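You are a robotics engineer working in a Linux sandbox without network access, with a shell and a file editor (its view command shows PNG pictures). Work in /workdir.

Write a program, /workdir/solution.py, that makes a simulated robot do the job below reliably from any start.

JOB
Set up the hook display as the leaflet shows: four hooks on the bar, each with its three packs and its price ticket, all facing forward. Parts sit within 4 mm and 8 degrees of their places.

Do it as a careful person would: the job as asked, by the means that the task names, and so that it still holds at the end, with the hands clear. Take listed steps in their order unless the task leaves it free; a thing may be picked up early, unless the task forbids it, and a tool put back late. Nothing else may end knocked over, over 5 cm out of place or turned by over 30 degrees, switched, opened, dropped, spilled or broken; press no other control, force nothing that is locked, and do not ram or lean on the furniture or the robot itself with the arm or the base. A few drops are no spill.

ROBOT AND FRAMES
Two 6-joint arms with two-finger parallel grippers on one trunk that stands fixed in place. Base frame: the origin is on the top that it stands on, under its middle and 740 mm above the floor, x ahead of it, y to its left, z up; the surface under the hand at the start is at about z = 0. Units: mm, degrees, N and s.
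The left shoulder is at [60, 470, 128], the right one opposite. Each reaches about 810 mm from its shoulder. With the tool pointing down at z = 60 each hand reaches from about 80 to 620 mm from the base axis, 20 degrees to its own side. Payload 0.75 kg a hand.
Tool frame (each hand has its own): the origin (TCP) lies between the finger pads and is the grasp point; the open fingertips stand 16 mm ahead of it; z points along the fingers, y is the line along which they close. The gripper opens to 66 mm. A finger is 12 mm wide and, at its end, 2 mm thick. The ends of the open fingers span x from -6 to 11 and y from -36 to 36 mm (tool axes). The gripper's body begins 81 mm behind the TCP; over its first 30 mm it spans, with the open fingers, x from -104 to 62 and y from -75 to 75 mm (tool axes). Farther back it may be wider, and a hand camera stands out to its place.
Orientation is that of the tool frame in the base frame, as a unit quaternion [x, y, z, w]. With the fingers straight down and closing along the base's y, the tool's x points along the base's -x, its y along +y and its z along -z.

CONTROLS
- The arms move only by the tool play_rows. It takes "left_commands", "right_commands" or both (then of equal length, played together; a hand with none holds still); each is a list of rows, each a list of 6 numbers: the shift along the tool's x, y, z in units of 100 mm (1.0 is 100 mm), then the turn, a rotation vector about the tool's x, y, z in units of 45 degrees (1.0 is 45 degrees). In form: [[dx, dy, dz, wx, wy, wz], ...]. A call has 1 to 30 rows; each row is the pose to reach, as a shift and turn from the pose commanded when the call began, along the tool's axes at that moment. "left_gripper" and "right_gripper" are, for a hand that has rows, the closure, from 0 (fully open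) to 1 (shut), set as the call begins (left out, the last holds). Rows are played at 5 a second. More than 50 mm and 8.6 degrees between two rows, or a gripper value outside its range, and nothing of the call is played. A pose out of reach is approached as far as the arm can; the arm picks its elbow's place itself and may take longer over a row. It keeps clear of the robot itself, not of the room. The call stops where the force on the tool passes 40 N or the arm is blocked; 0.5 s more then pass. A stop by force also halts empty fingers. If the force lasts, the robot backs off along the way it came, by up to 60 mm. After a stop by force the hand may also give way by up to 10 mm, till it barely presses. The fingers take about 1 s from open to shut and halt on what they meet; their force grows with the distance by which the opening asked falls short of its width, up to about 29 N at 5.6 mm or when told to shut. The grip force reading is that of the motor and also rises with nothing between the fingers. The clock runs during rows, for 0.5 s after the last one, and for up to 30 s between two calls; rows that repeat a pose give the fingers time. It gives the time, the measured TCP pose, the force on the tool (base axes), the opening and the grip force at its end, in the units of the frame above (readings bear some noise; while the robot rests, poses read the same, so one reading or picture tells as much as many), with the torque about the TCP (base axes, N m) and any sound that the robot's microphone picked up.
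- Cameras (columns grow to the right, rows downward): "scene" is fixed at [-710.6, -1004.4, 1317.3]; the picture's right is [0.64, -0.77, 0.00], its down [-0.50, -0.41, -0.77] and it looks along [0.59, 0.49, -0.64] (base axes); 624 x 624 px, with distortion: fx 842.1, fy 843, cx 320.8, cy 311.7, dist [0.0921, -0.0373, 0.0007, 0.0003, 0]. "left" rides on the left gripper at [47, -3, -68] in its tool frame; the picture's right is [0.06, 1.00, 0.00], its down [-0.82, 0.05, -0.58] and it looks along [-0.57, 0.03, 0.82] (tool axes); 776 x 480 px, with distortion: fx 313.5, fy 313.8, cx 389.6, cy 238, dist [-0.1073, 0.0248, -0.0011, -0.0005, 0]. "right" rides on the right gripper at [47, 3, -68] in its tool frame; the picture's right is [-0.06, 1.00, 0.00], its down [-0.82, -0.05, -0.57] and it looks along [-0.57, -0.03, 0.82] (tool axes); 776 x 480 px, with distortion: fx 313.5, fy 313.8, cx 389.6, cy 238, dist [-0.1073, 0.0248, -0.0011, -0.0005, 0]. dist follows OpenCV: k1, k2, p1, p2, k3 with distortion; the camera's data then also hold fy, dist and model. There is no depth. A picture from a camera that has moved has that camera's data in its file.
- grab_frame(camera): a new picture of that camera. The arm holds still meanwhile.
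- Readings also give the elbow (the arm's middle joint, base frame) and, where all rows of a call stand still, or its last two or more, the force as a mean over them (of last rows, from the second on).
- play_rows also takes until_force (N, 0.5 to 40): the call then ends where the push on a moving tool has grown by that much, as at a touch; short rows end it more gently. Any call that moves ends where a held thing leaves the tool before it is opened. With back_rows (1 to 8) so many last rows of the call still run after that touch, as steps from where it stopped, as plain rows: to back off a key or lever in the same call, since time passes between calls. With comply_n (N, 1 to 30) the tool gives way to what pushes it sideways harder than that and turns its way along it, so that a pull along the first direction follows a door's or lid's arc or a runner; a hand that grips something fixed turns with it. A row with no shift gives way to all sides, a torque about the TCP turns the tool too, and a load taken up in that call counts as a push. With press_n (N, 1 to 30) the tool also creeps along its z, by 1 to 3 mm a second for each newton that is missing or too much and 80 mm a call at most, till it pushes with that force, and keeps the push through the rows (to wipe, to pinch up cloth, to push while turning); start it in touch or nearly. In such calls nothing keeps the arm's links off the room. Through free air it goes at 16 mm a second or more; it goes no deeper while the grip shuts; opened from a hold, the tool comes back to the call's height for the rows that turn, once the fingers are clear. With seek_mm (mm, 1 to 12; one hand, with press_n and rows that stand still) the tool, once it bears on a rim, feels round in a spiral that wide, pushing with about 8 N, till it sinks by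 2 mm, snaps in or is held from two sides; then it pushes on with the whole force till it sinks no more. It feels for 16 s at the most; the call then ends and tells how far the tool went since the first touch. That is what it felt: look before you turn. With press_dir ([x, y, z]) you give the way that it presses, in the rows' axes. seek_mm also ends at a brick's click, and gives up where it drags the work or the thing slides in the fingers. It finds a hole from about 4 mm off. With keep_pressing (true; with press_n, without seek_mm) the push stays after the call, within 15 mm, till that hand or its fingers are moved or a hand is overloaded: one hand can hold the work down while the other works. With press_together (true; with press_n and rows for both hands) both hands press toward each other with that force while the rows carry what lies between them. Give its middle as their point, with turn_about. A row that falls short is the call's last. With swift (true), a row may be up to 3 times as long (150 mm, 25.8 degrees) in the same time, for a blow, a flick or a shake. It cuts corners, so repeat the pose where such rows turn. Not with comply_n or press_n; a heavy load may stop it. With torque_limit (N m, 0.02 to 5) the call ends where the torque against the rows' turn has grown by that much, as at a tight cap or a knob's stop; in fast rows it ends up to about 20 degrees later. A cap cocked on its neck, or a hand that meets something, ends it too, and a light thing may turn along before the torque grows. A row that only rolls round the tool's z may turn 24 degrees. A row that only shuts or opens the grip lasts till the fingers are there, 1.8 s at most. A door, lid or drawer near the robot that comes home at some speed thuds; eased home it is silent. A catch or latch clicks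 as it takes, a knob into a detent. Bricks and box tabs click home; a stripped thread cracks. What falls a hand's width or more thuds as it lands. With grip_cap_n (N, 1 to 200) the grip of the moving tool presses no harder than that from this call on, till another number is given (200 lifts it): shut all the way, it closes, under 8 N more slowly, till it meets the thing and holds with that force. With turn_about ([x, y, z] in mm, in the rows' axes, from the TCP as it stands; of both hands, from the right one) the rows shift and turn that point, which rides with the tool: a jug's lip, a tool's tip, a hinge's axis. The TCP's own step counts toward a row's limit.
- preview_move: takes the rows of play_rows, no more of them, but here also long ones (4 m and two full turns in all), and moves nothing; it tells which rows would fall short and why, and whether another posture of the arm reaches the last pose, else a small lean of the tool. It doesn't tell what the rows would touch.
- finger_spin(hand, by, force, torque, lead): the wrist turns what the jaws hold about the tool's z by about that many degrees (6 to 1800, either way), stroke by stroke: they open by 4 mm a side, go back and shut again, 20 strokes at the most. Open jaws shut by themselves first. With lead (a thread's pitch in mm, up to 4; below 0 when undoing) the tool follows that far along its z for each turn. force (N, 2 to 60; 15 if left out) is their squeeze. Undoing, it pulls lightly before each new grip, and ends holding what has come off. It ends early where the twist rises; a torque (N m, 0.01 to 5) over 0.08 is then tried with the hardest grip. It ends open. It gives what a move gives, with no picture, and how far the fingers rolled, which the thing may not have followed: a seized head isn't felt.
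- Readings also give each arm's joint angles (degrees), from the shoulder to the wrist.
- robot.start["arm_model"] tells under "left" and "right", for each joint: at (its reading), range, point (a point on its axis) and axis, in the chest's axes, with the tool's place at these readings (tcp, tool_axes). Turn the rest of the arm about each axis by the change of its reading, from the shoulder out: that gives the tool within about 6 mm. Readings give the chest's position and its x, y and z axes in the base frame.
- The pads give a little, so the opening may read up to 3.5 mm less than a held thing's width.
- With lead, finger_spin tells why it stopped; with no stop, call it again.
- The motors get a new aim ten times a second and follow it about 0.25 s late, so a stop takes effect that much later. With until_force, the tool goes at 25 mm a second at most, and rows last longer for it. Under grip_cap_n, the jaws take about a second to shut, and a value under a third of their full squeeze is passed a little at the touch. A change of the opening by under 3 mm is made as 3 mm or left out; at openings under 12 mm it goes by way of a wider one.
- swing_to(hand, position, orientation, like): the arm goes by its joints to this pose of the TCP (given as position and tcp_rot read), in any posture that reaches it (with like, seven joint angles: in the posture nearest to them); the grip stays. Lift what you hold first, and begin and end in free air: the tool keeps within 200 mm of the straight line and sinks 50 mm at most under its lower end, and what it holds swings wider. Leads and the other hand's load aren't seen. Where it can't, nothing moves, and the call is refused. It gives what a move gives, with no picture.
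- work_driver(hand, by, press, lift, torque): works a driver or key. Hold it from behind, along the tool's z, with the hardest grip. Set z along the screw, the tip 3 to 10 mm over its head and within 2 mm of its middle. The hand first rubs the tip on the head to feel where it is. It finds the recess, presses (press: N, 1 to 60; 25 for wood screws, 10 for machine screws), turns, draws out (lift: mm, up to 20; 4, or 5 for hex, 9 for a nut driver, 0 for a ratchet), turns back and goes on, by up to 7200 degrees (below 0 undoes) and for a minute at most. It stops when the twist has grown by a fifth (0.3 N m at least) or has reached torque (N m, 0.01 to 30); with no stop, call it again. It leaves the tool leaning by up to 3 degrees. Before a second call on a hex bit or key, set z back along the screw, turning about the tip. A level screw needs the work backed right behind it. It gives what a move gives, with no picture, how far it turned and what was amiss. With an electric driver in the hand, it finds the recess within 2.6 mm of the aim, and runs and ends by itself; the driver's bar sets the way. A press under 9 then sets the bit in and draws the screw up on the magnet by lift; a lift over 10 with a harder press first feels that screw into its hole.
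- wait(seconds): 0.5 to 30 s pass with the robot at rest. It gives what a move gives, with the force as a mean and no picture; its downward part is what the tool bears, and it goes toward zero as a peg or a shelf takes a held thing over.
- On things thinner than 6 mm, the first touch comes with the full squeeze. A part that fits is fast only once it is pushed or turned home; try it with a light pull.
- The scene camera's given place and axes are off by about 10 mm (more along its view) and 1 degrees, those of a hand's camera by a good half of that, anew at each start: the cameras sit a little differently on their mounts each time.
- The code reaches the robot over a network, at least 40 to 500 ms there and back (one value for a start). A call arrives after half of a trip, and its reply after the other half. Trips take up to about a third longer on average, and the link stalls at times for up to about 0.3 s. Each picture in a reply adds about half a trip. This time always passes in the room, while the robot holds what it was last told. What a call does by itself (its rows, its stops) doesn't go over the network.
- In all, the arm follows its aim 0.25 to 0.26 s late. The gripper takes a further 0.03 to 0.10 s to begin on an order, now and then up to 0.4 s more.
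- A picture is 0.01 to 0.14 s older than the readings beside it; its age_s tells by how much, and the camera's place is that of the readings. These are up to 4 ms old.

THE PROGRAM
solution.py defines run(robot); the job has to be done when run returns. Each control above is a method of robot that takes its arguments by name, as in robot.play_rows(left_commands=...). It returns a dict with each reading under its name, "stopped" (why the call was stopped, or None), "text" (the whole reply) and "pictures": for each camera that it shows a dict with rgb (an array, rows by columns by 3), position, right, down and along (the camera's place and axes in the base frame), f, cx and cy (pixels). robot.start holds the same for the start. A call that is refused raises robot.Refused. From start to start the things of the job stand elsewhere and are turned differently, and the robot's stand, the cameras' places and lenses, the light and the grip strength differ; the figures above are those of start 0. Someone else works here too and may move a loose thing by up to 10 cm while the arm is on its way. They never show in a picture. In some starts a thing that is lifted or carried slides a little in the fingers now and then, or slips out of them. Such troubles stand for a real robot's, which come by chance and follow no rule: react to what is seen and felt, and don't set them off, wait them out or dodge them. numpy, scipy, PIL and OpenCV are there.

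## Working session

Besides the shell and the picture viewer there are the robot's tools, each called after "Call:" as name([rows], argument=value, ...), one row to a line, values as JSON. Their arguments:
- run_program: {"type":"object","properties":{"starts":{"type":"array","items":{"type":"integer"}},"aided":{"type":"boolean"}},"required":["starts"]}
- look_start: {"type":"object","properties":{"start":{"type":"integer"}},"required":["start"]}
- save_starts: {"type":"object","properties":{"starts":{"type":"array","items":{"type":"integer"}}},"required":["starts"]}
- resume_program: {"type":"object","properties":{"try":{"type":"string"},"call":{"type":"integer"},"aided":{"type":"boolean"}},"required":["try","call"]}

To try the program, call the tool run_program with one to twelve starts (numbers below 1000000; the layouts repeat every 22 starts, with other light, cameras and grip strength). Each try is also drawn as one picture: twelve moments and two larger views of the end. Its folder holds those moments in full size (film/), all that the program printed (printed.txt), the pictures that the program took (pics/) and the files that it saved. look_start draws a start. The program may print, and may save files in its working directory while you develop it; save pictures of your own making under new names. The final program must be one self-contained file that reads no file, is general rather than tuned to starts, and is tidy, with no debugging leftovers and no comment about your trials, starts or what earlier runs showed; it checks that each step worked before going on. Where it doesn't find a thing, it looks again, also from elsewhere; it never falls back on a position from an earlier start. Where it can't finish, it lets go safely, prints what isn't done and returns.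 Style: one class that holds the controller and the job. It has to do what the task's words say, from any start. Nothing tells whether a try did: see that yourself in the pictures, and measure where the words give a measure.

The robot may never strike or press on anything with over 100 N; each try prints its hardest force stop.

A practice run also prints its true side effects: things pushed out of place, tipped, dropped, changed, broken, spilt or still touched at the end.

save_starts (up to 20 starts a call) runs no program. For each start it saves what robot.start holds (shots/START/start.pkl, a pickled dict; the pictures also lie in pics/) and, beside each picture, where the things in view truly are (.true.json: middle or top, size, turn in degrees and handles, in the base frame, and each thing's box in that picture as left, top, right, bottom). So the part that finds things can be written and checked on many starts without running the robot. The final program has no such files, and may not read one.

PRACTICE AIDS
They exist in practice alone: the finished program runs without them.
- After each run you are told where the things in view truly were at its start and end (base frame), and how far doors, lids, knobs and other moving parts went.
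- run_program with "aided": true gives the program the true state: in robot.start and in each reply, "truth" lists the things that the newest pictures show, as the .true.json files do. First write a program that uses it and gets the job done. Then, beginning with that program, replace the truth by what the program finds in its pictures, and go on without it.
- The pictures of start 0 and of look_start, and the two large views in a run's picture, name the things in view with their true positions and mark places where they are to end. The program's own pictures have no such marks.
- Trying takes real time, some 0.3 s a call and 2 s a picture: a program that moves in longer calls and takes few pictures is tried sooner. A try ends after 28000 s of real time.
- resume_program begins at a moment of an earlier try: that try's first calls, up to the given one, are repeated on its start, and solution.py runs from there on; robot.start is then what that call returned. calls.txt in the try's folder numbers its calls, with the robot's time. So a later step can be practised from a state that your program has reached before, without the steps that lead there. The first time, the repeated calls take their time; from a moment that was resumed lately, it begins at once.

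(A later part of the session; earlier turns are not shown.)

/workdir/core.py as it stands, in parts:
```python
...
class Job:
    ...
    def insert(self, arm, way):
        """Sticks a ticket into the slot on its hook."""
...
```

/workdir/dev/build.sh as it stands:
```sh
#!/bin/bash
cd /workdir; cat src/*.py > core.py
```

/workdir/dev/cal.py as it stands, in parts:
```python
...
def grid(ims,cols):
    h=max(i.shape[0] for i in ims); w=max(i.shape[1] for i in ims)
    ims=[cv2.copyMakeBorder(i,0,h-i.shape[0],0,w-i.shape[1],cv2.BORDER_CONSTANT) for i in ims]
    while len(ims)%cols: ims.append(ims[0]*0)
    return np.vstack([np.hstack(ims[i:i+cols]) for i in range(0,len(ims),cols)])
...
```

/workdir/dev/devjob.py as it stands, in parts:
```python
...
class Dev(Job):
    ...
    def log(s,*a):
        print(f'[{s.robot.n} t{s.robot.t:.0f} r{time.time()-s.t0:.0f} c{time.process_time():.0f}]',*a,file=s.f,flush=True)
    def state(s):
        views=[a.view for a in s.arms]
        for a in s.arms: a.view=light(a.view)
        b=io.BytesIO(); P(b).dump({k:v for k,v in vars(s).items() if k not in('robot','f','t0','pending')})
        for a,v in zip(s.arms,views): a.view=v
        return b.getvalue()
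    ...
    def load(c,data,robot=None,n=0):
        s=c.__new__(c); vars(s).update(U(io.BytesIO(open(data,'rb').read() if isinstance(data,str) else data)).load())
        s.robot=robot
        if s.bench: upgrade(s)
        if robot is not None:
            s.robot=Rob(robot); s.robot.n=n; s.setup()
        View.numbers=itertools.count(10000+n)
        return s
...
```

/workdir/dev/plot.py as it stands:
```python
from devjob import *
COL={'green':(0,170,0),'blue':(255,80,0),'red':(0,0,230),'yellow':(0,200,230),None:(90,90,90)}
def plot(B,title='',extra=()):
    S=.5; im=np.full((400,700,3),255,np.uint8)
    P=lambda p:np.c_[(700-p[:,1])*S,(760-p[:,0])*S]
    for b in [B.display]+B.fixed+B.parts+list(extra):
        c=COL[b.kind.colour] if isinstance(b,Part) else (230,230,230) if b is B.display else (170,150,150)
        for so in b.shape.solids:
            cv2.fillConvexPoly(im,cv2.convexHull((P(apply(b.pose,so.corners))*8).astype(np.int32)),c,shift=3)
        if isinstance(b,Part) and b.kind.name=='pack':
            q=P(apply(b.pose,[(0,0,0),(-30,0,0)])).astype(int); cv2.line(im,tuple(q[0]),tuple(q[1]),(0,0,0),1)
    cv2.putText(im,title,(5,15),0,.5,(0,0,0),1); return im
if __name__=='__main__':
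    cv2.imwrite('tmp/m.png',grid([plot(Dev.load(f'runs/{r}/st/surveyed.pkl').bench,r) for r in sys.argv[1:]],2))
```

```bash
cd /workdir && dev/build.sh && cat > solution.py <<'E'
import sys; sys.path.insert(0,'/workdir/dev')
from devjob import *
class T(Dev):
    n=0; bad=0
    def advance(s):
        s.n+=1
        if s.bad>=4 or sum(x.filled for x in s.bench.slots)>=9: return False
        try: return Dev.advance(s)
        except Setback:
            s.bad+=1; raise
def run(robot):
    j=T(robot)
    try: j.run()
    except Exception: j.log(traceback.format_exc()); print('crash')
E
cat src/c_vision.py
```

```text
# ------------------------------------------------------------------------------------- pictures

class View:
    """A picture without distortion, turned upright, and the pose of the camera that took it."""

    maps = {}
    numbers = itertools.count()

    def __init__(self, picture):
        height, width = picture['rgb'].shape[:2]
        self.size = np.array([int(width * 1.16), int(height * 1.1)])
        self.f = picture['f']
        self.centre = (self.size - 1) / 2
        key = (picture['f'], picture['cx'], picture['cy'])
        if key not in View.maps:
            lens = np.array([[self.f, 0, picture['cx']], [0, picture.get('fy', self.f), picture['cy']], [0, 0, 1]])
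            plain = np.array([[-self.f, 0, self.centre[0]], [0, -self.f, self.centre[1]], [0, 0, 1]])
            u, v = cv2.initUndistortRectifyMap(lens, np.array(picture.get('dist', np.zeros(5)), float),
                                               None, plain, tuple(self.size), cv2.CV_32FC1)
            View.maps[key] = u, v, (u > 2) & (u < width - 3) & (v > 2) & (v < height - 3)
        u, v, self.valid = View.maps[key]
        self.rgb = cv2.remap(np.ascontiguousarray(picture['rgb']), u, v, cv2.INTER_CUBIC,
                             borderMode=cv2.BORDER_REPLICATE)
        self.smooth = cv2.GaussianBlur(self.rgb.astype(np.float32), (0, 0), 0.8)
        self.pose = camera_pose(picture)
        self.pivot = np.zeros(3)
        self.anchor, self.spread = self.pose, None
        self.riders = []  # (shape, pose in the camera's frame) of what moves with the camera
        self.number, self.located = next(View.numbers), False
        self._ridges = {}
        hue, saturation, value = cv2.split(cv2.cvtColor(self.smooth / 255, cv2.COLOR_RGB2HSV))
        vivid = self.valid & (saturation * value > 0.075)
        self.paint = {colour: vivid & (abs(wrap(hue - middle)) < span) & (saturation > least)
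                      for colour, (middle, span, least) in HUES.items()}

    loosen = Body.loosen

    def gradients(self, image):
        """Twice the direction of the edge at each pixel, as cosine and sine, and its strength."""
        gx, gy = (cv2.Sobel(image, -1, *d, scale=0.125) for d in ((1, 0), (0, 1)))
        total = np.ones((1, 3), np.float32)
        c, s = cv2.transform(gx * gx - gy * gy, total), cv2.transform(2 * gx * gy, total)
        energy = cv2.magnitude(c, s) + 1e-6
        floor = (2.0 + 0.022 * cv2.transform(image, total / 3)) ** 2
        return c / energy, s / energy, energy / (energy + floor)

    def ridges(self, shrink):
        """For eight directions, a shrunk map of how near an edge of that direction is."""
        if shrink not in self._ridges:
            base = 2 if shrink > 2 else 1
            image = self.smooth if base == 1 else cv2.resize(self.smooth, None, fx=0.5, fy=0.5,
                                                             interpolation=cv2.INTER_AREA)
            c, s, strength = self.gradients(image)
            width = shrink // base
            maps = []
            for a in np.arange(8) * np.pi / 4:
                agree = np.maximum(c * math.cos(a) + s * math.sin(a) - 0.6, 0) * 2.5
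                spread = cv2.dilate(strength * agree, np.ones((width | 1,) * 2, np.uint8))
                small = cv2.resize(spread, tuple(self.size // shrink), interpolation=cv2.INTER_AREA)
                small = cv2.GaussianBlur(small, (0, 0), 0.7)
                small -= 0.7 * cv2.blur(small, (11, 11))
                maps.append(cv2.copyMakeBorder(small, 1, 1, 1, 1, cv2.BORDER_CONSTANT))
            self._ridges[shrink] = np.array(maps)
        return self._ridges[shrink]

    def ridge_score(self, pixels, normals, shrink):
        """How well pixels with these normals lie on edges."""
        maps = self.ridges(shrink)
        high, wide = maps.shape[1:]
        direction = np.rint(np.arctan2(normals[..., 1], normals[..., 0]) * (8 / np.pi)).astype(np.int32) % 8
        u = np.clip((pixels[..., 0] + 0.5) / shrink + 1, 0, wide - 1).astype(np.int32)
        v = np.clip((pixels[..., 1] + 0.5) / shrink + 1, 0, high - 1).astype(np.int32)
        return maps.ravel()[(direction * high + v) * wide + u]

    @property
    def eye(self):
        return self.pose[:3, 3]

    def project(self, points):
        """Pixels and depths of points."""
        local = (points - self.eye) @ self.pose[:3, :3]
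        depth = local[..., 2]
        return local[..., :2] / np.maximum(depth, 1)[..., None] * self.f + self.centre, depth

    def rays(self, pixels):
        flat = (np.asarray(pixels, float) - self.centre) / self.f
        return np.concatenate([flat, np.ones(flat.shape[:-1] + (1,))], -1) @ self.pose[:3, :3].T

    def on_level(self, pixels, z):
        rays = self.rays(pixels)
        return self.eye + rays * ((z - self.eye[2]) / np.minimum(rays[..., 2:], -1e-3))

    def read(self, image, pixels, outside=0):
        """The values of an image at the nearest pixels."""
        at = np.rint(np.clip(pixels, -1, self.size)).astype(int)
        inside = ((at >= 0) & (at < self.size)).all(-1)
        at = np.clip(at, 0, self.size - 1)
        return np.where(inside, image[at[..., 1], at[..., 0]], outside)

    def hidden(self, points, bodies, own=None):
        """Which points lie behind the bodies or behind what rides with the camera."""
        hidden = np.zeros(len(points), bool)
        rays = points - self.eye
        length = np.linalg.norm(rays, axis=1)
        rays = rays / length[:, None]
        placed = [(b.shape, b.pose, -0.15 if b is own else 0.4) for b in bodies]
        placed += [(shape, self.pose @ at, 0.8) for shape, at in self.riders]
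        for shape, at, margin in placed:
            to = apply(at, shape.middle) - self.eye
            ahead = np.clip(rays @ to, 0, length)
            near = ~hidden & (to @ to - 2 * ahead * (rays @ to) + ahead ** 2 < (shape.radius + 1) ** 2)
            if near.any():
                back = inverse(at)
                hidden[near] = shape.hides(apply(back, self.eye), apply(back, points[near]), margin)
        return hidden

    def edges(self, body, others=(), gap=3.0):
        """Indices of a body's edge samples in sight, about a gap of pixels apart, and which of
        them lie on its outline."""
        shape = body.shape
        eye = apply(inverse(body.pose), self.eye)
        index = np.flatnonzero(shape.real)
        to_eye = eye - shape.points[index]
        facing = np.einsum('nkj,nj->nk', shape.sides[index], to_eye) > 0
        outline = facing[:, 0] != facing[:, 1]
        keep = np.where(shape.rounded[index], outline, facing.any(1))
        index, outline = index[keep], outline[keep]
        points = apply(body.pose, shape.points[index])
        pixels, depth = self.project(points)
        ahead = self.project(points + shape.along[index] @ body.pose[:3, :3].T * shape.spacing)[0]
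        keep = ((depth > 15) & (self.read(self.valid, pixels) > 0)
                & (shape.rank[index] * gap < np.linalg.norm(ahead - pixels, axis=1)))
        index, outline, points = index[keep], outline[keep], points[keep]
        keep = ~self.hidden(points, [body] + [b for b in others if b is not body], body)
        return index[keep], outline[keep]

    def trace(self, body, index):
        """Points, pixels and outward picture normals of edge samples."""
        shape, rotation = body.shape, body.pose[:3, :3]
        points = apply(body.pose, shape.points[index])
        across = np.cross(points - self.eye, shape.along[index] @ rotation.T)
        across *= np.where((across * (shape.sides[index].sum(1) @ rotation.T)).sum(1) < 0, -1, 1)[:, None]
        return points, self.project(points)[0], unit(across @ self.pose[:3, :2])

    def rim(self, body, others=(), gap=3.0):
        """The same for the samples in sight on a body's outline."""
        index, outline = self.edges(body, others, gap)
        return self.trace(body, index[outline])

    def search(self, pixels, normals, reach):
        """Offset along each normal to the likeliest edge within reach, and that edge's strength."""
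        half = int(np.ceil(reach)) + 2
        steps = np.arange(-half, half + 1)
        line = pixels[:, None] + normals[:, None] * steps[:, None]
        along = np.c_[normals[:, 1], -normals[:, 0]][:, None] * 1.3
        strips = [cv2.remap(self.smooth, (line + k * along).astype(np.float32), None, cv2.INTER_LINEAR,
                            borderMode=cv2.BORDER_REPLICATE) for k in (-1, 0, 1)]
        mean = sum(strips) / 3
        across = np.linalg.norm(mean[:, 2:] - mean[:, :-2], axis=2) / 2
        askew = np.linalg.norm(strips[2] - strips[0], axis=2)[:, 1:-1] / 2.6
        slope = np.maximum(across - askew, 0) / (2.0 + 0.022 * mean[:, 1:-1].mean(2))
        peak = (across[:, 1:-1] >= across[:, :-2]) & (across[:, 1:-1] > across[:, 2:])
        strength = slope[:, 1:-1] ** 2 / (1 + slope[:, 1:-1] ** 2) * peak
        best = (strength * (1 + 0.1 * np.log1p(slope[:, 1:-1]))
                * np.exp(-(steps[2:-2] / reach) ** 2)).argmax(1)
        rows = np.arange(len(pixels))
        before, top, after = (across[rows, best + k] for k in range(3))
        fine = np.clip((before - after) / np.minimum(2 * (before - 2 * top + after), -1e-6), -0.5, 0.5)
        return steps[2:-2][best] + fine, strength[rows, best]

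    def support(self, body, others=(), within=1.5):
        """The share of a body's outline that lies on edges, and how many samples are in sight."""
        _, pixels, normals = self.rim(body, others)
        if not len(pixels):
            return 0.0, 0
        offset, strength = self.search(pixels, normals, 2.0)
        return float(np.mean((abs(offset) < within) * np.minimum(strength / 0.5, 1))), len(pixels)

    def sees(self, body, points, normals, others):
        """Which points on a body's surface face the camera, which are in sight, and their pixels."""
        eye = apply(inverse(body.pose), self.eye)
        facing = (unit(eye - points) * normals).sum(1) > 0.15
        facing[facing] = ~body.shape.hides(eye, points[facing], -0.15)
        points = apply(body.pose, points)
        pixels, depth = self.project(points)
        seen = facing & (depth > 15) & (self.read(self.valid, pixels) > 0)
        seen[seen] = ~self.hidden(points[seen], [b for b in others if b is not body])
        return facing, seen, pixels

    def rate(self, kind, poses, shrink, paint):
        """How well the edges, and a blurred mask of its colour, show a part at each of many poses."""
        shape, index = kind.shape, kind.sample
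        local = (inverse(self.pose) @ poses)[:, :3].astype(np.float32)
        eyes = -np.einsum('nji,nj->ni', local[:, :, :3], local[:, :, 3])

        def facing(points, normals):
            return eyes @ normals.T.astype(np.float32) > (points * normals).sum(1)

        def placed(vectors, weight, n, m):
            return (local @ np.c_[vectors, np.full(len(vectors), weight)].T.astype(np.float32))[n, :, m]

        one, other = (facing(shape.points[index], shape.sides[index, k]) for k in (0, 1))
        n, m = np.nonzero(np.where(shape.rounded[index], one != other, one | other))
        points, along = placed(shape.points[index], 1, n, m), placed(shape.along[index], 0, n, m)
        flat = points[:, :2] / np.maximum(points[:, 2:], 1)
        normals = (along[:, :2] - flat * along[:, 2:])[:, ::-1] * np.float32([1, -1])
        found = self.ridge_score(flat * self.f + self.centre, normals, shrink)
        score = np.bincount(n, found * np.minimum(np.hypot(*normals.T), 1), len(poses)) / len(n) * len(poses)
        if paint is not None:
            plain = np.flatnonzero(~kind.printed)[::4]
            n, m = np.nonzero(facing(kind.skin[plain], kind.normals[plain]))
            points = placed(kind.skin[plain], 1, n, m)
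            found = self.read(paint, points[:, :2] / np.maximum(points[:, 2:], 1) * self.f + self.centre)
            score += 0.5 * np.bincount(n, found, len(poses)) / (np.bincount(n, None, len(poses)) + 2)
        return score

    def guesses(self, kind, pixels, rests, paint, dice, count=4000):
        """The few poses, best first, in which a part that rests in one of these ways on the table
        and covers some of these pixels matches the picture best."""
        def spun(poses, degrees):
            out = poses.copy()
            out[:, :3, :3] = Rotation.from_rotvec(degrees, degrees=True).as_matrix() @ poses[:, :3, :3]
            out[:, :3, 3] += (poses[:, :3, :3] - out[:, :3, :3]) @ kind.shape.middle
            return out

        poses = spun(rests[dice.integers(len(rests), size=count)], np.outer(dice.uniform(0, 360, count), Z))
        marks = kind.skin[~kind.printed] if kind.colour else kind.shape.points[kind.shape.real]
        marks = np.einsum('nij,nj->ni', poses[:, :3, :3], dice.choice(marks, count)) + poses[:, :3, 3]
        poses[:, :3, 3] += self.on_level(dice.choice(pixels, count), marks[:, 2:]) - marks
        scale = np.median((poses[:, :3, 3] - self.eye) @ self.pose[:3, 2]) / self.f
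        tumbling = len(rests) > 10
        ends = np.c_[[kind.shape.low, kind.shape.high], [1, 1]]
        for shrink, blur in ((8, 7), (8, 4), (4, 3), (4, 2), (2, 0)):
            order = np.argsort(-self.rate(kind, poses, shrink, paint))[:300]
            spots = (poses[order] @ ends.T).reshape(len(order), -1)
            leaders = []
            for k in range(len(order)):
                if (np.linalg.norm(spots[leaders] - spots[k], axis=1) > (blur or 5) * 1.5 * scale).all():
                    leaders.append(k)
                    if len(leaders) == 24:
                        break
            poses = poses[order[leaders]]
            if blur:
                step = 0.6 * blur * scale
                jitter = dice.normal(size=(len(poses) * 40, 6)) * [1, 1, 0.3, 0.2, 0.2, 1.5]
                if tumbling:
                    jitter = dice.normal(size=jitter.shape) * [1, 1, 1, 3, 3, 1.5]
                tried = spun(np.repeat(poses, 40, 0), jitter[:, 3:] * step)
                tried[:, :3, 3] += jitter[:, :3] * step
                poses = np.vstack([poses, tried])
        return poses

    def silhouette(self, placed, grow=0):
        """Mask of the pixels that the given (shape, pose) pairs cover."""
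        mask = np.zeros(self.size[::-1], np.uint8)
        for shape, at in placed:
            local = inverse(self.pose) @ at
            for solid in shape.solids:
                corners = apply(local, solid.corners)
                front = corners[:, 2] > 8
                if not front.any():
                    continue
                if not front.all():
                    a, b = corners[front][:, None], corners[~front][None]
                    cut = a + (b - a) * ((a[..., 2:] - 8) / (a[..., 2:] - b[..., 2:]))
                    corners = np.vstack([corners[front], cut.reshape(-1, 3)])
                pixels = corners[:, :2] / corners[:, 2:] * self.f + self.centre
                cv2.fillConvexPoly(mask, cv2.convexHull((pixels * 8).astype(np.int32)), 1, shift=3)
        if grow:
            kernel = cv2.getStructuringElement(cv2.MORPH_ELLIPSE, (2 * abs(grow) + 1,) * 2)
            mask = cv2.dilate(mask, kernel) if grow > 0 else cv2.erode(mask, kernel)
        return mask > 0


def fit(views, bodies, others=(), reaches=(8, 5, 3, 2, 2), gap=3.0):
    """Moves the loosened views and bodies till the bodies' edges lie on those in the pictures."""
    loose = [item for item in (*views, *bodies) if item.spread is not None]
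    slot = {id(item): slice(6 * k, 6 * k + 6) for k, item in enumerate(loose)}
    everything = list(bodies) + [b for b in others if b not in bodies]
    normal_matrix = np.zeros((6 * len(loose),) * 2)
    for reach in reaches:
        matches = []
        for view, body in itertools.product(views, bodies):
            if view.spread is None and body.spread is None:
                continue
            index, outline = view.edges(body, everything, gap)
            if len(index) > 3:
                _, pixels, normals = view.trace(body, index)
                offset, strength = view.search(pixels, normals, reach)
                matches.append((view, body, body.shape.points[index], normals,
                                (pixels * normals).sum(1) + offset, strength * np.where(outline, 1, 0.7)))
        for scale in (0.6 * reach, 0.4 * reach, 0.3 * reach):
            normal_matrix = np.zeros((6 * len(loose),) * 2)
            pull = np.zeros(6 * len(loose))
            for item in loose:
                k = slot[id(item)]
                normal_matrix[k, k] = np.diag(item.spread ** -2.0)
                pull[k] = difference(item.anchor, item.pose, item.pivot) / item.spread ** 2
            for view, body, local, normals, found, strength in matches:
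                points = apply(body.pose, local)
                pixels, depth = view.project(points)
                miss = found - (pixels * normals).sum(1)
                weight = strength / (1 + (miss / scale) ** 2) ** 2 / (0.6 * reach) ** 2
                lean = -((pixels - view.centre) * normals).sum(1) / view.f
                slope = np.c_[normals, lean] @ view.pose[:3, :3].T * (view.f / np.maximum(depth, 10))[:, None]
                rows = [(slot[id(item)], sign * np.c_[slope, np.radians(
                            np.cross(points - apply(item.pose, item.pivot), slope))])
                        for item, sign in ((view, -1), (body, 1)) if item.spread is not None]
                for k, a in rows:
                    pull[k] += a.T @ (weight * miss)
                    for j, b in rows:
                        normal_matrix[k, j] += a.T @ (weight[:, None] * b)
            step = np.linalg.solve(normal_matrix, pull)
            for item in loose:
                item.pose = nudged(item.pose, step[slot[id(item)]], apply(item.pose, item.pivot))
    doubt = np.linalg.inv(normal_matrix)
    for item in loose:
        item.doubt = doubt[slot[id(item)], slot[id(item)]]


def hunt(view, item, bodies, others=(), tries=3):
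    """Searches the spread of a loosened item (the view or one body) for the pose that the picture
    supports best, and leaves the item there. Returns that support."""
    everything = list(bodies) + [b for b in others if b not in bodies]
    dice = np.random.default_rng(0)
    traces = [view.trace(b, view.edges(b, everything, 4.0)[0]) for b in bodies]
    points, pixels, normals = (np.vstack([t[k] for t in traces]) for k in range(3))
    if len(points) < 10:
        return 0.0
    keep = dice.permutation(len(points))[:260]
    points, pixels, normals = points[keep], pixels[keep], normals[keep]
    start, pivot = item.pose, apply(item.pose, item.pivot)
    sign = -0.1 if item is view else 0.1
    motion = np.array([(view.project(apply(nudged(np.eye(4), sign * e, pivot), points))[0] - pixels) * 10
                       for e in np.eye(6)])
    effect = np.einsum('kni,ni->kn', motion, normals)
    effect = effect @ effect.T / len(points)
    offset = difference(start, item.anchor, item.pivot)
    steps = np.vstack([np.zeros(6), dice.normal(size=(2500, 6)) * item.spread - offset])
    for shrink, blur in ((8, 7), (8, 4), (4, 3), (4, 2), (2, 1.2), (2, 0)):
        moved = pixels.astype(np.float32) + (steps @ motion.reshape(6, -1)).astype(np.float32).reshape(
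            len(steps), -1, 2)
        score = view.ridge_score(moved, normals, shrink).mean(1)
        score -= 0.003 * (((steps + offset) / item.spread) ** 2).sum(1)
        leaders = []
        for k in np.argsort(-score)[:400]:
            gaps = steps[k] - np.array(leaders).reshape(-1, 6)
            if (np.einsum('ni,ij,nj->n', gaps, effect, gaps) > (blur or 3) ** 2).all():
                leaders.append(steps[k])
                if len(leaders) == 20:
                    break
        steps = np.array(leaders)
        if blur:
            scatter = np.linalg.inv(np.diag(3 / item.spread ** 2) + 4 * effect / blur ** 2)
            jitter = dice.multivariate_normal(np.zeros(6), scatter, (len(steps), 70))
            steps = np.vstack([steps, (steps[:, None] + jitter).reshape(-1, 6)])
    held = [(x, x.spread) for x in (view, *bodies) if x is not item]
    for x, _ in held:
        x.spread = None
    results = []
    for step in steps[:tries]:
        item.pose = nudged(start, step, pivot)
        fit([view], bodies, others, (5, 3, 2, 2))
        found = np.array([view.support(b, everything) for b in bodies])
        total = found[:, 0] @ found[:, 1]
        stray = ((difference(item.pose, item.anchor, item.pivot) / item.spread) ** 2).sum()
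        share = total / max(found[:, 1].sum(), 1)
        results.append((total / (found[:, 1].sum() + 20) - 0.003 * stray, share, item.pose, item.doubt))
    for x, spread in held:
        x.spread = spread
    _, share, item.pose, item.doubt = max(results, key=lambda r: r[0])
    return share
```

Call:
run_program(starts=[0,5], aided=true)

```text
start 0: the program ran to its end; ended at 838 s after 416 calls; force stops 0; side effects: none; picture: runs/015_start0/film.png
truly, at the start (base frame, mm): display hook middle [604.0, 237.0, 23.0], turned -105.0 degrees; green price ticket middle [412.0, -428.0, 27.0], turned -90.0 degrees; scourer pack middle [70.0, -324.0, 52.0], turned -51.0 degrees; scourer pack middle [161.0, -34.0, 52.0], turned -92.0 degrees; scourer pack middle [202.0, -127.0, 52.0], turned 69.0 degrees; display hook middle [269.0, 310.0, 23.0], turned 23.0 degrees; blue price ticket middle [412.0, -332.0, 27.0], turned -90.0 degrees; rim block pack middle [361.0, 434.0, 62.0], turned 140.0 degrees; rim block pack middle [339.0, 0.0, 62.0], turned 133.0 degrees; rim block pack middle [259.0, 432.0, 62.0], turned 94.0 degrees; display hook middle [77.0, 172.0, 23.0], turned -74.0 degrees; red price ticket middle [468.0, -428.0, 27.0], turned -90.0 degrees; lint sheet pack middle [248.0, -274.0, 67.0], turned -112.0 degrees; lint sheet pack middle [153.0, 322.0, 67.0], turned -76.0 degrees; lint sheet pack middle [425.0, 407.0, 67.0], turned 55.0 degrees; display hook middle [302.0, 99.0, 23.0], turned 38.0 degrees
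truly, at the end (base frame, mm): display hook middle [384.0, -149.0, 196.0], turned -90.0 degrees; green price ticket middle [412.0, -428.0, 27.0], turned -90.0 degrees; scourer pack middle [70.0, -324.0, 52.0], turned -51.0 degrees; scourer pack middle [409.0, 121.0, 147.0], turned -90.0 degrees; scourer pack middle [202.0, -127.0, 52.0], turned 69.0 degrees; display hook middle [384.0, -59.0, 196.0], turned -90.0 degrees; blue price ticket middle [412.0, -332.0, 27.0], turned -90.0 degrees; rim block pack middle [361.0, 434.0, 62.0], turned 140.0 degrees; rim block pack middle [382.0, 30.0, 137.0], turned -90.0 degrees; rim block pack middle [408.0, 30.0, 137.0], turned -90.0 degrees; display hook middle [384.0, 30.0, 196.0], turned -90.0 degrees; red price ticket middle [468.0, -428.0, 27.0], turned -90.0 degrees; lint sheet pack middle [408.0, -59.0, 132.0], turned -90.0 degrees; lint sheet pack middle [153.0, 322.0, 67.0], turned -76.0 degrees; lint sheet pack middle [425.0, 407.0, 67.0], turned 55.0 degrees; display hook middle [384.0, 121.0, 196.0], turned -90.0 degrees
Setback: a blue pack slipped out of the left hand.
Not done: green pack 2, red pack 2, yellow pack 2, green pack 3, blue pack 3, red pack 3, yellow pack 3, green ticket, blue ticket, red ticket, yellow ticket.

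start 5: the program ran to its end; ended at 864 s after 482 calls; force stops 0; side effects: none; picture: runs/015_start5/film.png
truly, at the start (base frame, mm): display hook middle [247.0, 404.0, 23.0], turned -88.0 degrees; green price ticket middle [412.0, -528.0, 27.0], turned -90.0 degrees; scourer pack middle [224.0, -148.0, 52.0], turned -170.0 degrees; scourer pack middle [118.0, -44.0, 52.0], turned -22.0 degrees; scourer pack middle [284.0, -595.0, 52.0], turned -10.0 degrees; display hook middle [393.0, 335.0, 23.0], turned 50.0 degrees; blue price ticket middle [412.0, -432.0, 27.0], turned -90.0 degrees; rim block pack middle [357.0, -69.0, 62.0], turned -13.0 degrees; rim block pack middle [395.0, -192.0, 62.0], turned -170.0 degrees; rim block pack middle [268.0, -29.0, 62.0], turned 86.0 degrees; display hook middle [319.0, 35.0, 23.0], turned -173.0 degrees; red price ticket middle [468.0, -528.0, 27.0], turned -90.0 degrees; lint sheet pack middle [226.0, -534.0, 67.0], turned -1.0 degrees; lint sheet pack middle [511.0, 264.0, 67.0], turned 80.0 degrees; lint sheet pack middle [328.0, 204.0, 67.0], turned -85.0 degrees; display hook middle [633.0, 442.0, 23.0], turned 134.0 degrees
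truly, at the end (base frame, mm): display hook middle [384.0, 20.0, 196.0], turned -90.0 degrees; green price ticket middle [412.0, -528.0, 27.0], turned -90.0 degrees; scourer pack middle [410.0, 20.0, 147.0], turned -90.0 degrees; scourer pack middle [382.0, 19.0, 147.0], turned -90.0 degrees; scourer pack middle [284.0, -595.0, 52.0], turned -10.0 degrees; display hook middle [104.0, 180.0, 16.0], turned -99.0 degrees; blue price ticket middle [412.0, -432.0, 27.0], turned -90.0 degrees; rim block pack middle [206.0, 81.0, 62.0], turned 40.0 degrees; rim block pack middle [231.0, -345.0, 62.0], turned -66.0 degrees; rim block pack middle [105.0, 80.0, 62.0], turned -58.0 degrees; display hook middle [384.0, -160.0, 196.0], turned -90.0 degrees; red price ticket middle [468.0, -528.0, 27.0], turned -90.0 degrees; lint sheet pack middle [410.0, -160.0, 132.0], turned -90.0 degrees; lint sheet pack middle [511.0, 264.0, 67.0], turned 80.0 degrees; lint sheet pack middle [383.0, -160.0, 132.0], turned -90.0 degrees; display hook middle [384.0, -250.0, 196.0], turned -90.0 degrees
Not done: hook 2, blue pack 1, blue pack 2, green pack 3, blue pack 3, red pack 3, yellow pack 3, green ticket, blue ticket, red ticket, yellow ticket.
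```

```bash
cd /workdir && grep -E "MOVE|PUT|SETBACK|NO MOVE" runs/015_start0/log.txt | cut -c1-230; echo; grep -E "MOVE|PUT|SETBACK|NO MOVE" runs/015_start5/log.txt | cut -c1-230
```

```text
[41 t134 r147 c49] MOVE right blue pack [349.7   6.3  61.5] -> [165.3  86.6  91.7] cost 1.4 approach [-0.3  0.  -1. ] closing [-0. -1. -0.] plan 1.1s
[60 t167 r178 c51]   PUT blue pack [166.7  87.3  60.5] err [ 1.5  0.7 -1.5 -0.1 -0.2  0.3] seen True | true rim block pack [155.0, 79.0, 62.0] yaw 165.0 tilt 0
[60 t167 r179 c52] MOVE right yellow pack [ 390.6 -112.4   57.2] -> [ 315.3 -363.4   81.7] cost 1.8 approach [ 0.5  0.  -0.9] closing [-0. -1. -0.] plan 0.6s
[77 t201 r213 c53]   PUT yellow pack [ 314.1 -362.3   56.2] err [-1.2  1.1 -0.8  0.2  0.1 -0. ] seen True | true blue price ticket [412.0, -332.0, 27.0] yaw -90.0 tilt 0
[77 t201 r213 c54] MOVE right yellow pack [281.2 -81.9  56.1] -> [ 115.3 -163.4   81.7] cost 1.1 approach [ 0.3  0.  -1. ] closing [0. 1. 0.] plan 0.6s
[93 t231 r246 c55]   PUT yellow pack [ 115.4 -163.7   55.9] err [ 0.1 -0.4 -1.1 -0.2 -0.2 -0.3] seen True | true scourer pack [202.0, -127.0, 52.0] yaw 69.0 tilt 0
[93 t231 r246 c55] MOVE left hook [313.6 106.9  21.2] -> hook 1 cost 2.5 approach [ 0.2  0.  -1. ] closing [-0. -1. -0.] plan 0.2s
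[125 t284 r305 c58]   PUT hook [394.2 127.8 196. ] err [-0.5  1.2 -2.  -0.1 -1.7 -0.2] seen True | true display hook [384.0, 121.0, 196.0] yaw -90.0 tilt 2
[125 t284 r306 c58] MOVE left hook [ 86.4 181.7  23.1] -> hook 2 cost 2.4 approach [ 0.6  0.  -0.8] closing [0. 1. 0.] plan 0.2s
[158 t341 r376 c62]   PUT hook [394.7  35.9 195.8] err [-0.  -0.8 -2.2  0.1 -2.2  1.3] seen True | true display hook [384.0, 30.0, 196.0] yaw -90.0 tilt 2
[158 t341 r377 c63] MOVE left hook [278.5 315.6  22.6] -> [ 80.5 259.5  31.2] cost 3.8 approach [ 0.2  0.  -1. ] closing [-0. -1. -0.] plan 0.7s
[175 t370 r411 c65]   PUT hook [ 90.4 213.   14.5] err [ 0.1  1.4 -2.2 -0.   0.1 -0.6] seen True | true display hook [81.0, 206.0, 16.0] yaw 12.0 tilt 9
[175 t370 r411 c65] MOVE right hook [ 90.4 213.   14.5] -> hook 3 cost 3.9 approach [ 0.6  0.  -0.8] closing [0. 1. 0.] plan 0.2s
[203 t420 r467 c68]   PUT hook [394.8 -52.5 195.7] err [ 0.   0.9 -2.3 -0.1 -2.3  0. ] seen True | true display hook [384.0, -59.0, 196.0] yaw -90.0 tilt 2
[203 t420 r470 c70] MOVE left hook [615.1 242.8  23. ] -> [207.9 187.7  31.2] cost 11.1 approach [ 0.5  0.  -0.9] closing [0. 1. 0.] plan 2.2s
[222 t460 r514 c72]   PUT hook [167.2 210.4  13.4] err [ 1.9 -1.3 -3.2  0.  -0.2  0.3] seen True | true display hook [156.0, 205.0, 16.0] yaw -119.0 tilt 9
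[222 t460 r515 c73] MOVE left hook [167.2 210.4  13.4] -> [ 99.  184.7  31.2] cost 3.7 approach [ 0.2  0.  -1. ] closing [-0. -1. -0.] plan 0.6s
[245 t500 r557 c74]   PUT hook [ 89.6 136.9  14.9] err [-0.6  0.3 -1.8 -0.2  0.2 -0.2] seen True | true display hook [80.0, 130.0, 16.0] yaw -10.0 tilt 9
[245 t500 r557 c74] MOVE right hook [ 89.6 136.9  14.9] -> hook 4 cost 3.0 approach [ 0.3  0.  -0.9] closing [0. 1. 0.] plan 0.1s
[268 t544 r606 c78]   PUT hook [ 395.6 -142.8  196.9] err [ 0.8  0.6 -1.1 -0.  -0.3 -0.3] seen True | true display hook [385.0, -150.0, 198.0] yaw -90.0 tilt 0
[274 t555 r617 c80] MOVE right red pack [ 257.3 -268.    66. ] -> red pack 1 cost 0.4 approach [ 0.3  0.  -1. ] closing [0. 1. 0.] plan 0.4s
[296 t593 r660 c82]   PUT red pack [418.5 -52.7 131.4] err [-1.5  0.7 -0.9 -0.1  0.1 -0.1] seen True | true lint sheet pack [408.0, -59.0, 132.0] yaw -90.0 tilt 0
[296 t593 r661 c83] MOVE right yellow pack [ 331.  -507.8   57.5] -> yellow pack 1 cost 0.7 approach [ 0.3  0.  -1. ] closing [-0. -1. -0.] plan 0.6s
[322 t643 r716 c86]   PUT yellow pack [ 421.2 -141.7  141.8] err [ 1.1  1.6 -0.6  0.1 -0.1  0.1] seen False | true display hook [384.0, -149.0, 196.0] yaw -90.0 tilt 2
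[322 t643 r717 c86] MOVE left blue pack [267.7 438.1  61.8] -> blue pack 1 cost 1.0 approach [ 0.3  0.  -1. ] closing [-0. -1. -0.] plan 0.6s
[337 t680 r752 c88] SETBACK a blue pack slipped out of the left hand
[349 t705 r778 c92] MOVE left blue pack [302.2  61.   61.5] -> blue pack 1 cost 1.3 approach [ 0.3  0.  -0.9] closing [0. 1. 0.] plan 0.8s
[373 t747 r823 c95]   PUT blue pack [416.7  36.9 136.9] err [-3.3  0.2 -0.4 -0.1 -0.1 -0.3] seen True | true rim block pack [406.0, 30.0, 137.0] yaw -90.0 tilt 0
[373 t747 r824 c95] MOVE left green pack [170.8 -27.1  51.4] -> green pack 1 cost 1.0 approach [ 0.3  0.  -1. ] closing [-0. -1. -0.] plan 0.4s
[394 t785 r866 c98]   PUT green pack [418.8 126.6 142.5] err [-1.3  0.  -4.9 -1.1  0.5  0.2] seen True | true scourer pack [409.0, 121.0, 147.0] yaw -90.0 tilt 0
[394 t785 r866 c99] MOVE left blue pack [164.5  85.3  61.5] -> blue pack 2 cost 1.2 approach [ 0.3  0.  -1. ] closing [-0. -1. -0.] plan 0.6s
[414 t829 r917 c101]   PUT blue pack [393.2  37.5 136.8] err [ 1.1  0.9 -1.5  0.8 -0.4 -0.5] seen True | true rim block pack [382.0, 30.0, 137.0] yaw -90.0 tilt 1

[35 t104 r122 c44] MOVE left blue pack [359.3 -60.3  61.8] -> [207.   88.8  91.7] cost 2.5 approach [ 0.  -0.5 -0.9] closing [-1. -0. -0.] plan 1.0s
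[51 t131 r149 c45]   PUT blue pack [205.6  90.2  63.4] err [-1.4  1.4  1.4 -0.1 -0.2 -0.7] seen True | true rim block pack [206.0, 81.0, 62.0] yaw 40.0 tilt 0
[51 t131 r150 c46] MOVE left blue pack [266.4 -20.4  65. ] -> [107.   88.8  91.7] cost 0.8 approach [ 0.  0. -1.] closing [0. 1. 0.] plan 0.7s
[68 t163 r183 c47]   PUT blue pack [106.2  87.7  61.8] err [-0.8 -1.  -0.2 -0.   0.1  0.7] seen True | true rim block pack [105.0, 80.0, 62.0] yaw -58.0 tilt 0
[68 t163 r184 c48] MOVE right blue pack [ 396.9 -182.9   60.9] -> [ 232.  -336.2   91.7] cost 2.8 approach [ 0.   0.5 -0.9] closing [1. 0. 0.] plan 0.7s
[89 t207 r228 c50]   PUT blue pack [ 230.5 -336.8   61. ] err [-1.5 -0.6 -1.  -1.   1.9  1.2] seen True | true rim block pack [231.0, -345.0, 62.0] yaw -66.0 tilt 0
[89 t207 r229 c50] MOVE right hook [320.2  44.9  23.2] -> hook 3 cost 1.6 approach [ 0.1  0.  -1. ] closing [0. 1. 0.] plan 0.2s
[114 t242 r273 c52]   PUT hook [ 387.2 -151.4  196.5] err [ 0.7 -0.2 -1.5  0.2 -0.4 -0. ] seen True | true display hook [385.0, -160.0, 198.0] yaw -90.0 tilt 0
[114 t242 r273 c52] MOVE left hook [249.5 414.2  22.8] -> hook 1 cost 3.4 approach [ 0.6  0.  -0.8] closing [0. 1. 0.] plan 0.3s
[139 t283 r327 c55]   PUT hook [386.9  27.6 197.4] err [ 0.4 -1.2 -0.6  0.3 -0.7  1.4] seen True | true display hook [385.0, 20.0, 198.0] yaw -90.0 tilt 0
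[139 t283 r329 c57] MOVE left hook [396.5 344.2  22.9] -> [245.  183.1  31.2] cost 9.8 approach [ 0.2  0.  -1. ] closing [-0. -1. -0.] plan 2.4s
[157 t315 r370 c59]   PUT hook [207.5 213.8  15.5] err [ 0.4 -0.  -1.2  0.1  0.1  0.1] seen True | true display hook [206.0, 205.0, 16.0] yaw -129.0 tilt 9
[157 t315 r373 c61] MOVE left hook [635.9 451.8  22.8] -> [126.8 208.2  31.2] cost 10.4 approach [ 0.1  0.  -1. ] closing [0. 1. 0.] plan 2.5s
[175 t350 r415 c64]   PUT hook [ 81.3 188.   15.4] err [-0.7 -0.8 -1.2  0.   0.4  0.1] seen True | true display hook [80.0, 179.0, 16.0] yaw -67.0 tilt 9
[175 t350 r417 c66] MOVE left hook [207.5 213.8  15.5] -> [198.7 290.6  31.2] cost 10.2 approach [ 0.2  0.  -1. ] closing [0. 1. 0.] plan 2.4s
[193 t379 r451 c69]   PUT hook [207.1 338.7  15.3] err [ 0.1 -0.1 -1.4  0.2 -0.1 -1.6] seen True | true display hook [205.0, 330.0, 16.0] yaw 170.0 tilt 9
[193 t379 r452 c69] MOVE left hook [ 81.3 188.   15.4] -> [ 103.8 -180.    31.2] cost 4.1 approach [ 0.4  0.  -0.9] closing [0. 1. 0.] plan 0.7s
[211 t411 r490 c72]   PUT hook [  83.  -136.2   15.6] err [ 1.   0.  -1.1  0.4 -0.1 -2.3] seen True | true display hook [79.0, -145.0, 16.0] yaw -153.0 tilt 9
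[211 t411 r490 c72] MOVE right hook [  83.  -136.2   15.6] -> hook 4 cost 2.5 approach [ 0.  0. -1.] closing [0. 1. 0.] plan 0.3s
[238 t460 r545 c75]   PUT hook [ 386.8 -241.7  196.1] err [ 0.3 -0.5 -1.9  0.1 -1.   0.1] seen True | true display hook [385.0, -250.0, 197.0] yaw -90.0 tilt 1
[238 t460 r546 c77] MOVE left hook [207.1 338.7  15.3] -> [229.4 200.7  31.2] cost 10.1 approach [ 0.2  0.  -1. ] closing [0. 1. 0.] plan 1.5s
[257 t493 r585 c78]   PUT hook [182.  190.2  14.9] err [-0.   1.4 -1.8  0.2 -0.3 -2. ] seen True | true display hook [181.0, 179.0, 16.0] yaw -76.0 tilt 9
[257 t493 r588 c81] MOVE left hook [182.  190.2  14.9] -> [205.7 184.8  31.2] cost 9.3 approach [ 0.2  0.  -1. ] closing [0. 1. 0.] plan 2.4s
[274 t519 r618 c83]   PUT hook [159.4 191.2  14.6] err [ 2.4  2.5 -2.1  0.4 -0.2 -2.7] seen True | true display hook [158.0, 180.0, 16.0] yaw -95.0 tilt 9
[274 t519 r621 c85] MOVE left hook [159.4 191.2  14.6] -> [227.6 206.5  31.2] cost 9.5 approach [ 0.2  0.  -1. ] closing [0. 1. 0.] plan 2.2s
[291 t543 r649 c87]   PUT hook [183.3 190.   13.3] err [ 1.3  1.2 -3.4 -0.  -0.6 -2. ] seen True | true display hook [182.0, 178.0, 16.0] yaw -69.0 tilt 9
[291 t543 r651 c89] MOVE left hook [183.3 190.   13.3] -> [221.7 185.3  31.2] cost 9.3 approach [ 0.2  0.  -1. ] closing [0. 1. 0.] plan 2.2s
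[308 t571 r684 c92]   PUT hook [181.6 213.6  12.6] err [-0.5 -0.1 -4.1 -0.3 -0.3  0.1] seen True | true display hook [179.0, 206.0, 16.0] yaw -126.0 tilt 9
[308 t571 r686 c94] MOVE left hook [181.6 213.6  12.6] -> [155.3 181.3  31.2] cost 10.3 approach [ 0.2  0.  -1. ] closing [0. 1. 0.] plan 2.2s
[325 t595 r715 c96]   PUT hook [106.2 189.7  14.5] err [-0.8  0.9 -2.2  0.2 -0.4 -2.2] seen True | true display hook [104.0, 180.0, 16.0] yaw -99.0 tilt 9
[325 t595 r715 c96] NO MOVE for ['hook 2'] missing []
[325 t595 r715 c96] NO MOVE for ['hook 2'] missing []
[325 t595 r715 c96] NO MOVE for ['hook 2'] missing []
[325 t595 r715 c96] NO MOVE for ['hook 2'] missing []
[325 t595 r715 c96] NO MOVE for ['hook 2'] missing []
[325 t595 r715 c96] NO MOVE for ['hook 2'] missing []
[325 t595 r715 c97] MOVE right yellow pack [ 285.8 -519.6   56.5] -> yellow pack 1 cost 1.3 approach [ 0.3  0.  -1. ] closing [-0. -1. -0.] plan 0.6s
[347 t635 r762 c102]   PUT yellow pack [ 412.1 -241.9  141.6] err [ 0.3 -0.6 -0.7  0.1  0.1 -0.2] seen False | true display hook [384.0, -250.0, 196.0] yaw -90.0 tilt 2
[355 t650 r780 c106] MOVE right red pack [ 226.6 -526.1   66.6] -> red pack 1 cost 0.3 approach [ 0.3  0.  -1. ] closing [0. 1. 0.] plan 0.5s
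[377 t686 r824 c109]   PUT red pack [ 410.4 -151.   131.5] err [-1.4  0.2 -0.9  0.5 -0.6 -0.2] seen True | true lint sheet pack [408.0, -160.0, 132.0] yaw -90.0 tilt 1
[377 t686 r824 c110] MOVE right green pack [ 225.6 -138.8   52. ] -> green pack 1 cost 1.6 approach [ 0.5  0.  -0.9] closing [-0. -1. -0.] plan 0.4s
[399 t721 r866 c113]   PUT green pack [412.3  28.8 145.6] err [ 0.4  0.  -1.7 -0.2  0.2  0. ] seen True | true scourer pack [410.0, 19.0, 147.0] yaw -90.0 tilt 0
[399 t721 r866 c113] MOVE right yellow pack [ 222.8 -214.3   56. ] -> yellow pack 2 cost 0.5 approach [ 0.3  0.  -1. ] closing [0. 1. 0.] plan 0.4s
[418 t753 r904 c116]   PUT yellow pack [ 384.2 -241.3  141.8] err [ 0.3 -0.1 -1.5  0.4 -0.6 -0.1] seen True | true display hook [384.0, -250.0, 196.0] yaw -90.0 tilt 2
[418 t753 r905 c117] MOVE right green pack [118.7 -33.9  52. ] -> green pack 2 cost 1.0 approach [ 0.5  0.  -0.9] closing [0. 1. 0.] plan 0.3s
[442 t787 r949 c119]   PUT green pack [383.9  28.5 147. ] err [ 0.1 -0.3 -1.2  0.1 -0.2  0.1] seen True | true scourer pack [382.0, 19.0, 147.0] yaw -90.0 tilt 0
[442 t787 r949 c120] MOVE left red pack [329.8 213.2  66.8] -> [232.  -36.2 101.7] cost 1.9 approach [ 0.3  0.  -1. ] closing [0. 1. 0.] plan 0.5s
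[460 t819 r984 c122]   PUT red pack [233.  -36.7  65.7] err [ 1.  -0.5 -1.3 -0.   0.   0.2] seen True | true lint sheet pack [231.0, -46.0, 67.0] yaw -92.0 tilt 0
[460 t819 r985 c122] MOVE right red pack [233.  -36.7  65.7] -> red pack 2 cost 2.1 approach [ 0.3  0.  -1. ] closing [-0. -1. -0.] plan 0.4s
[480 t856 r1028 c125]   PUT red pack [ 385.1 -153.1  132.7] err [ 1.2 -1.8 -0.6  0.  -0.3 -0.1] seen True | true lint sheet pack [383.0, -160.0, 132.0] yaw -90.0 tilt 0
```

View /workdir/runs/015_start0/film.png

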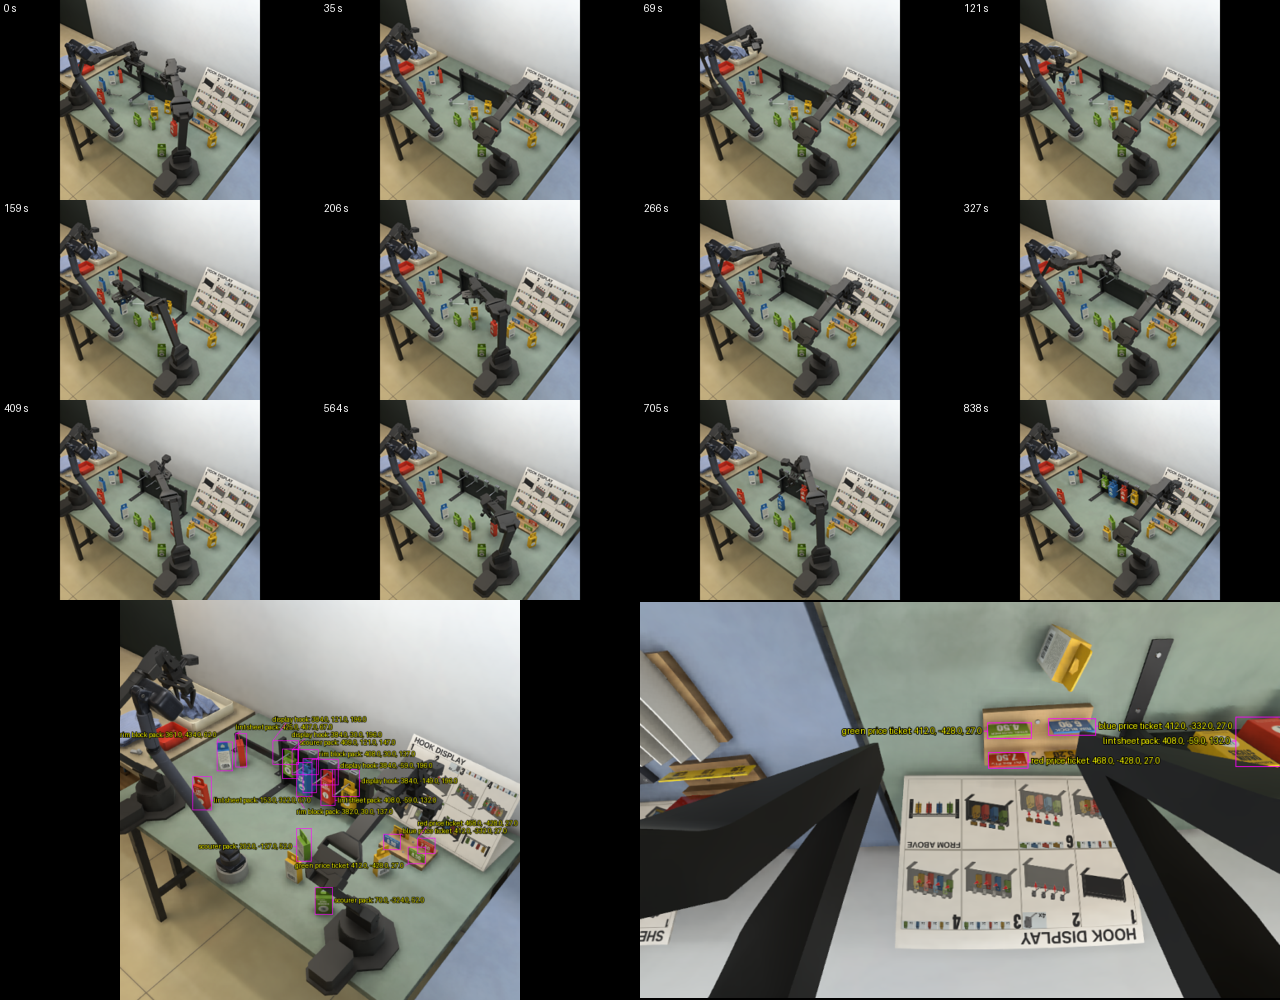

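```bash
cd /workdir && grep -n -A22 "^\[322 t643 r717" runs/015_start0/log.txt | cut -c1-200; sed -n 330,340p runs/015_start0/calls.txt | cut -c1-330
```

```text
203:[322 t643 r717 c86] MOVE left blue pack [267.7 438.1  61.8] -> blue pack 1 cost 1.0 approach [ 0.3  0.  -1. ] closing [-0. -1. -0.] plan 0.6s
204-[327 t656 r727 c87] look left 0.2s loc=1 [ 0.3  0.6 -0.7 -0.1  0.1 -0.1] unseen=28
205-[329 t660 r731 c87] look left 0.3s loc=1 [-0.1  0.2 -0.3 -0.  -0.2 -0.1] unseen=28
206-[332 t665 r734 c87]   settle(1.6) [-1.2 -0.4  1.2  0.1 -0.2 -0.1] -> [-0.4 -0.2  1.3  0.1 -0.4  0.1] in 2
207-[335 t669 r740 c87] look left 0.3s loc=1 [-0.1 -0.2  0.2  0.   0.1  0.1] unseen=28 inhand=[-0.3  0.2 -0.   0.  -0.2  0.2] w=44.8
208-[335 t669 r740 c87]   took blue pack w 44.8
209-[337 t680 r752 c88] SETBACK a blue pack slipped out of the left hand
210-[341 t691 r762 c89] look right 0.6s loc=1 [-0.1 -0.3  0.2  0.   0.1  0.1] unseen=53
211-     + blue pack [303.3  65.5  58.5] rest=0 yaw=0
212-[343 t695 r766 c89] look right 0.5s loc=1 [-0.2 -0.5  0.   0.   0.   0.1] unseen=28
213-[345 t698 r769 c90] look right 0.3s loc=1 [ 0.1 -0.1  0.3  0.   0.  -0. ] unseen=28
214-[347 t702 r773 c91] look right 0.4s loc=1 [-0.9 -0.3  0.5 -0.  -0.   0.1] unseen=28
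215-[349 t705 r777 c91] look right 0.3s loc=1 [ 0.4  0.1  0.1  0.   0.  -0.1] unseen=28
216-[349 t705 r778 c92] MOVE left blue pack [302.2  61.   61.5] -> blue pack 1 cost 1.3 approach [ 0.3  0.  -0.9] closing [0. 1. 0.] plan 0.8s
217-[353 t717 r787 c93] look left 0.4s loc=1 [-0.3 -0.1  0.7  0.1  0.1  0. ] unseen=28
218-[355 t720 r790 c93] look left 0.3s loc=1 [-0.3 -0.2 -0.8  0.  -0.2 -0. ] unseen=28
219-[356 t722 r792 c93]   settle(1.6) [ 0.7  0.  -0.6 -0.  -0.1  0.1] -> [ 0.7  0.  -0.6 -0.  -0.1  0.1] in 0
220-[359 t726 r798 c93] look left 0.3s loc=1 [-0.  -0.3  0.2  0.  -0.   0. ] unseen=28 inhand=[-0.9  0.1  0.1  0.2 -0.1  0.2] w=44.8
221-[359 t726 r798 c94]   took blue pack w 44.8
222-[361 t729 r801 c94] look left 0.4s loc=1 [ 0.1  0.2  0.2 -0.   0.1  0. ] unseen=28 inhand=[-0.2  0.   0.7 -0.   0.8 -0.2] w=44.8
223-[364 t734 r806 c94]   settle(1.5) [-2.1 -1.1  3.   0.  -1.  -0.1] -> [ 0.3  0.2 -0.2 -0.2 -0.1  0.1] in 3
224-[365 t736 r808 c94]   carry to [347.3  37.  173.7] miss [0.2 0.8 1.6] F=[-2.   5.2 -1.1]
225-[366 t738 r811 c94]   carry to [418.8  36.9 172. ] miss [0.8 0.1 1.2] F=[-3.8  7.1 -2. ]
330 662.7 s play_rows
331 663.8 s play_rows
332 664.9 s play_rows
333 667.2 s play_rows
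334 669.1 s play_rows
335 669.5 s grab_frame
336 675.1 s play_rows
337 679.9 s play_rows
338 685.1 s play_rows
339 687.7 s play_rows
340 691.0 s play_rows
```

```bash
cd /workdir && cat > dev/plotall.py <<'E'
from devjob import *
from plot import plot
from dry import state
ims=[cv2.resize(plot(Dev.load(state(int(L))).bench,L),None,fx=.72,fy=.72,interpolation=cv2.INTER_AREA) for L in sys.argv[1:]]
cv2.imwrite('tmp/m.png',grid(ims,3))
E
python dev/plotall.py $(seq 0 11) && cp tmp/m.png tmp/m1.png && python dev/plotall.py $(seq 12 21) && echo ok
```

```text
011_start14 looks 30 done after 24 cpu 72 missing []
011_start16 looks 20 done after 16 cpu 75 missing []
011_start18 looks 27 done after 20 cpu 61 missing []
011_start19 looks 14 done after None cpu 71 missing ['hook']
ok
```

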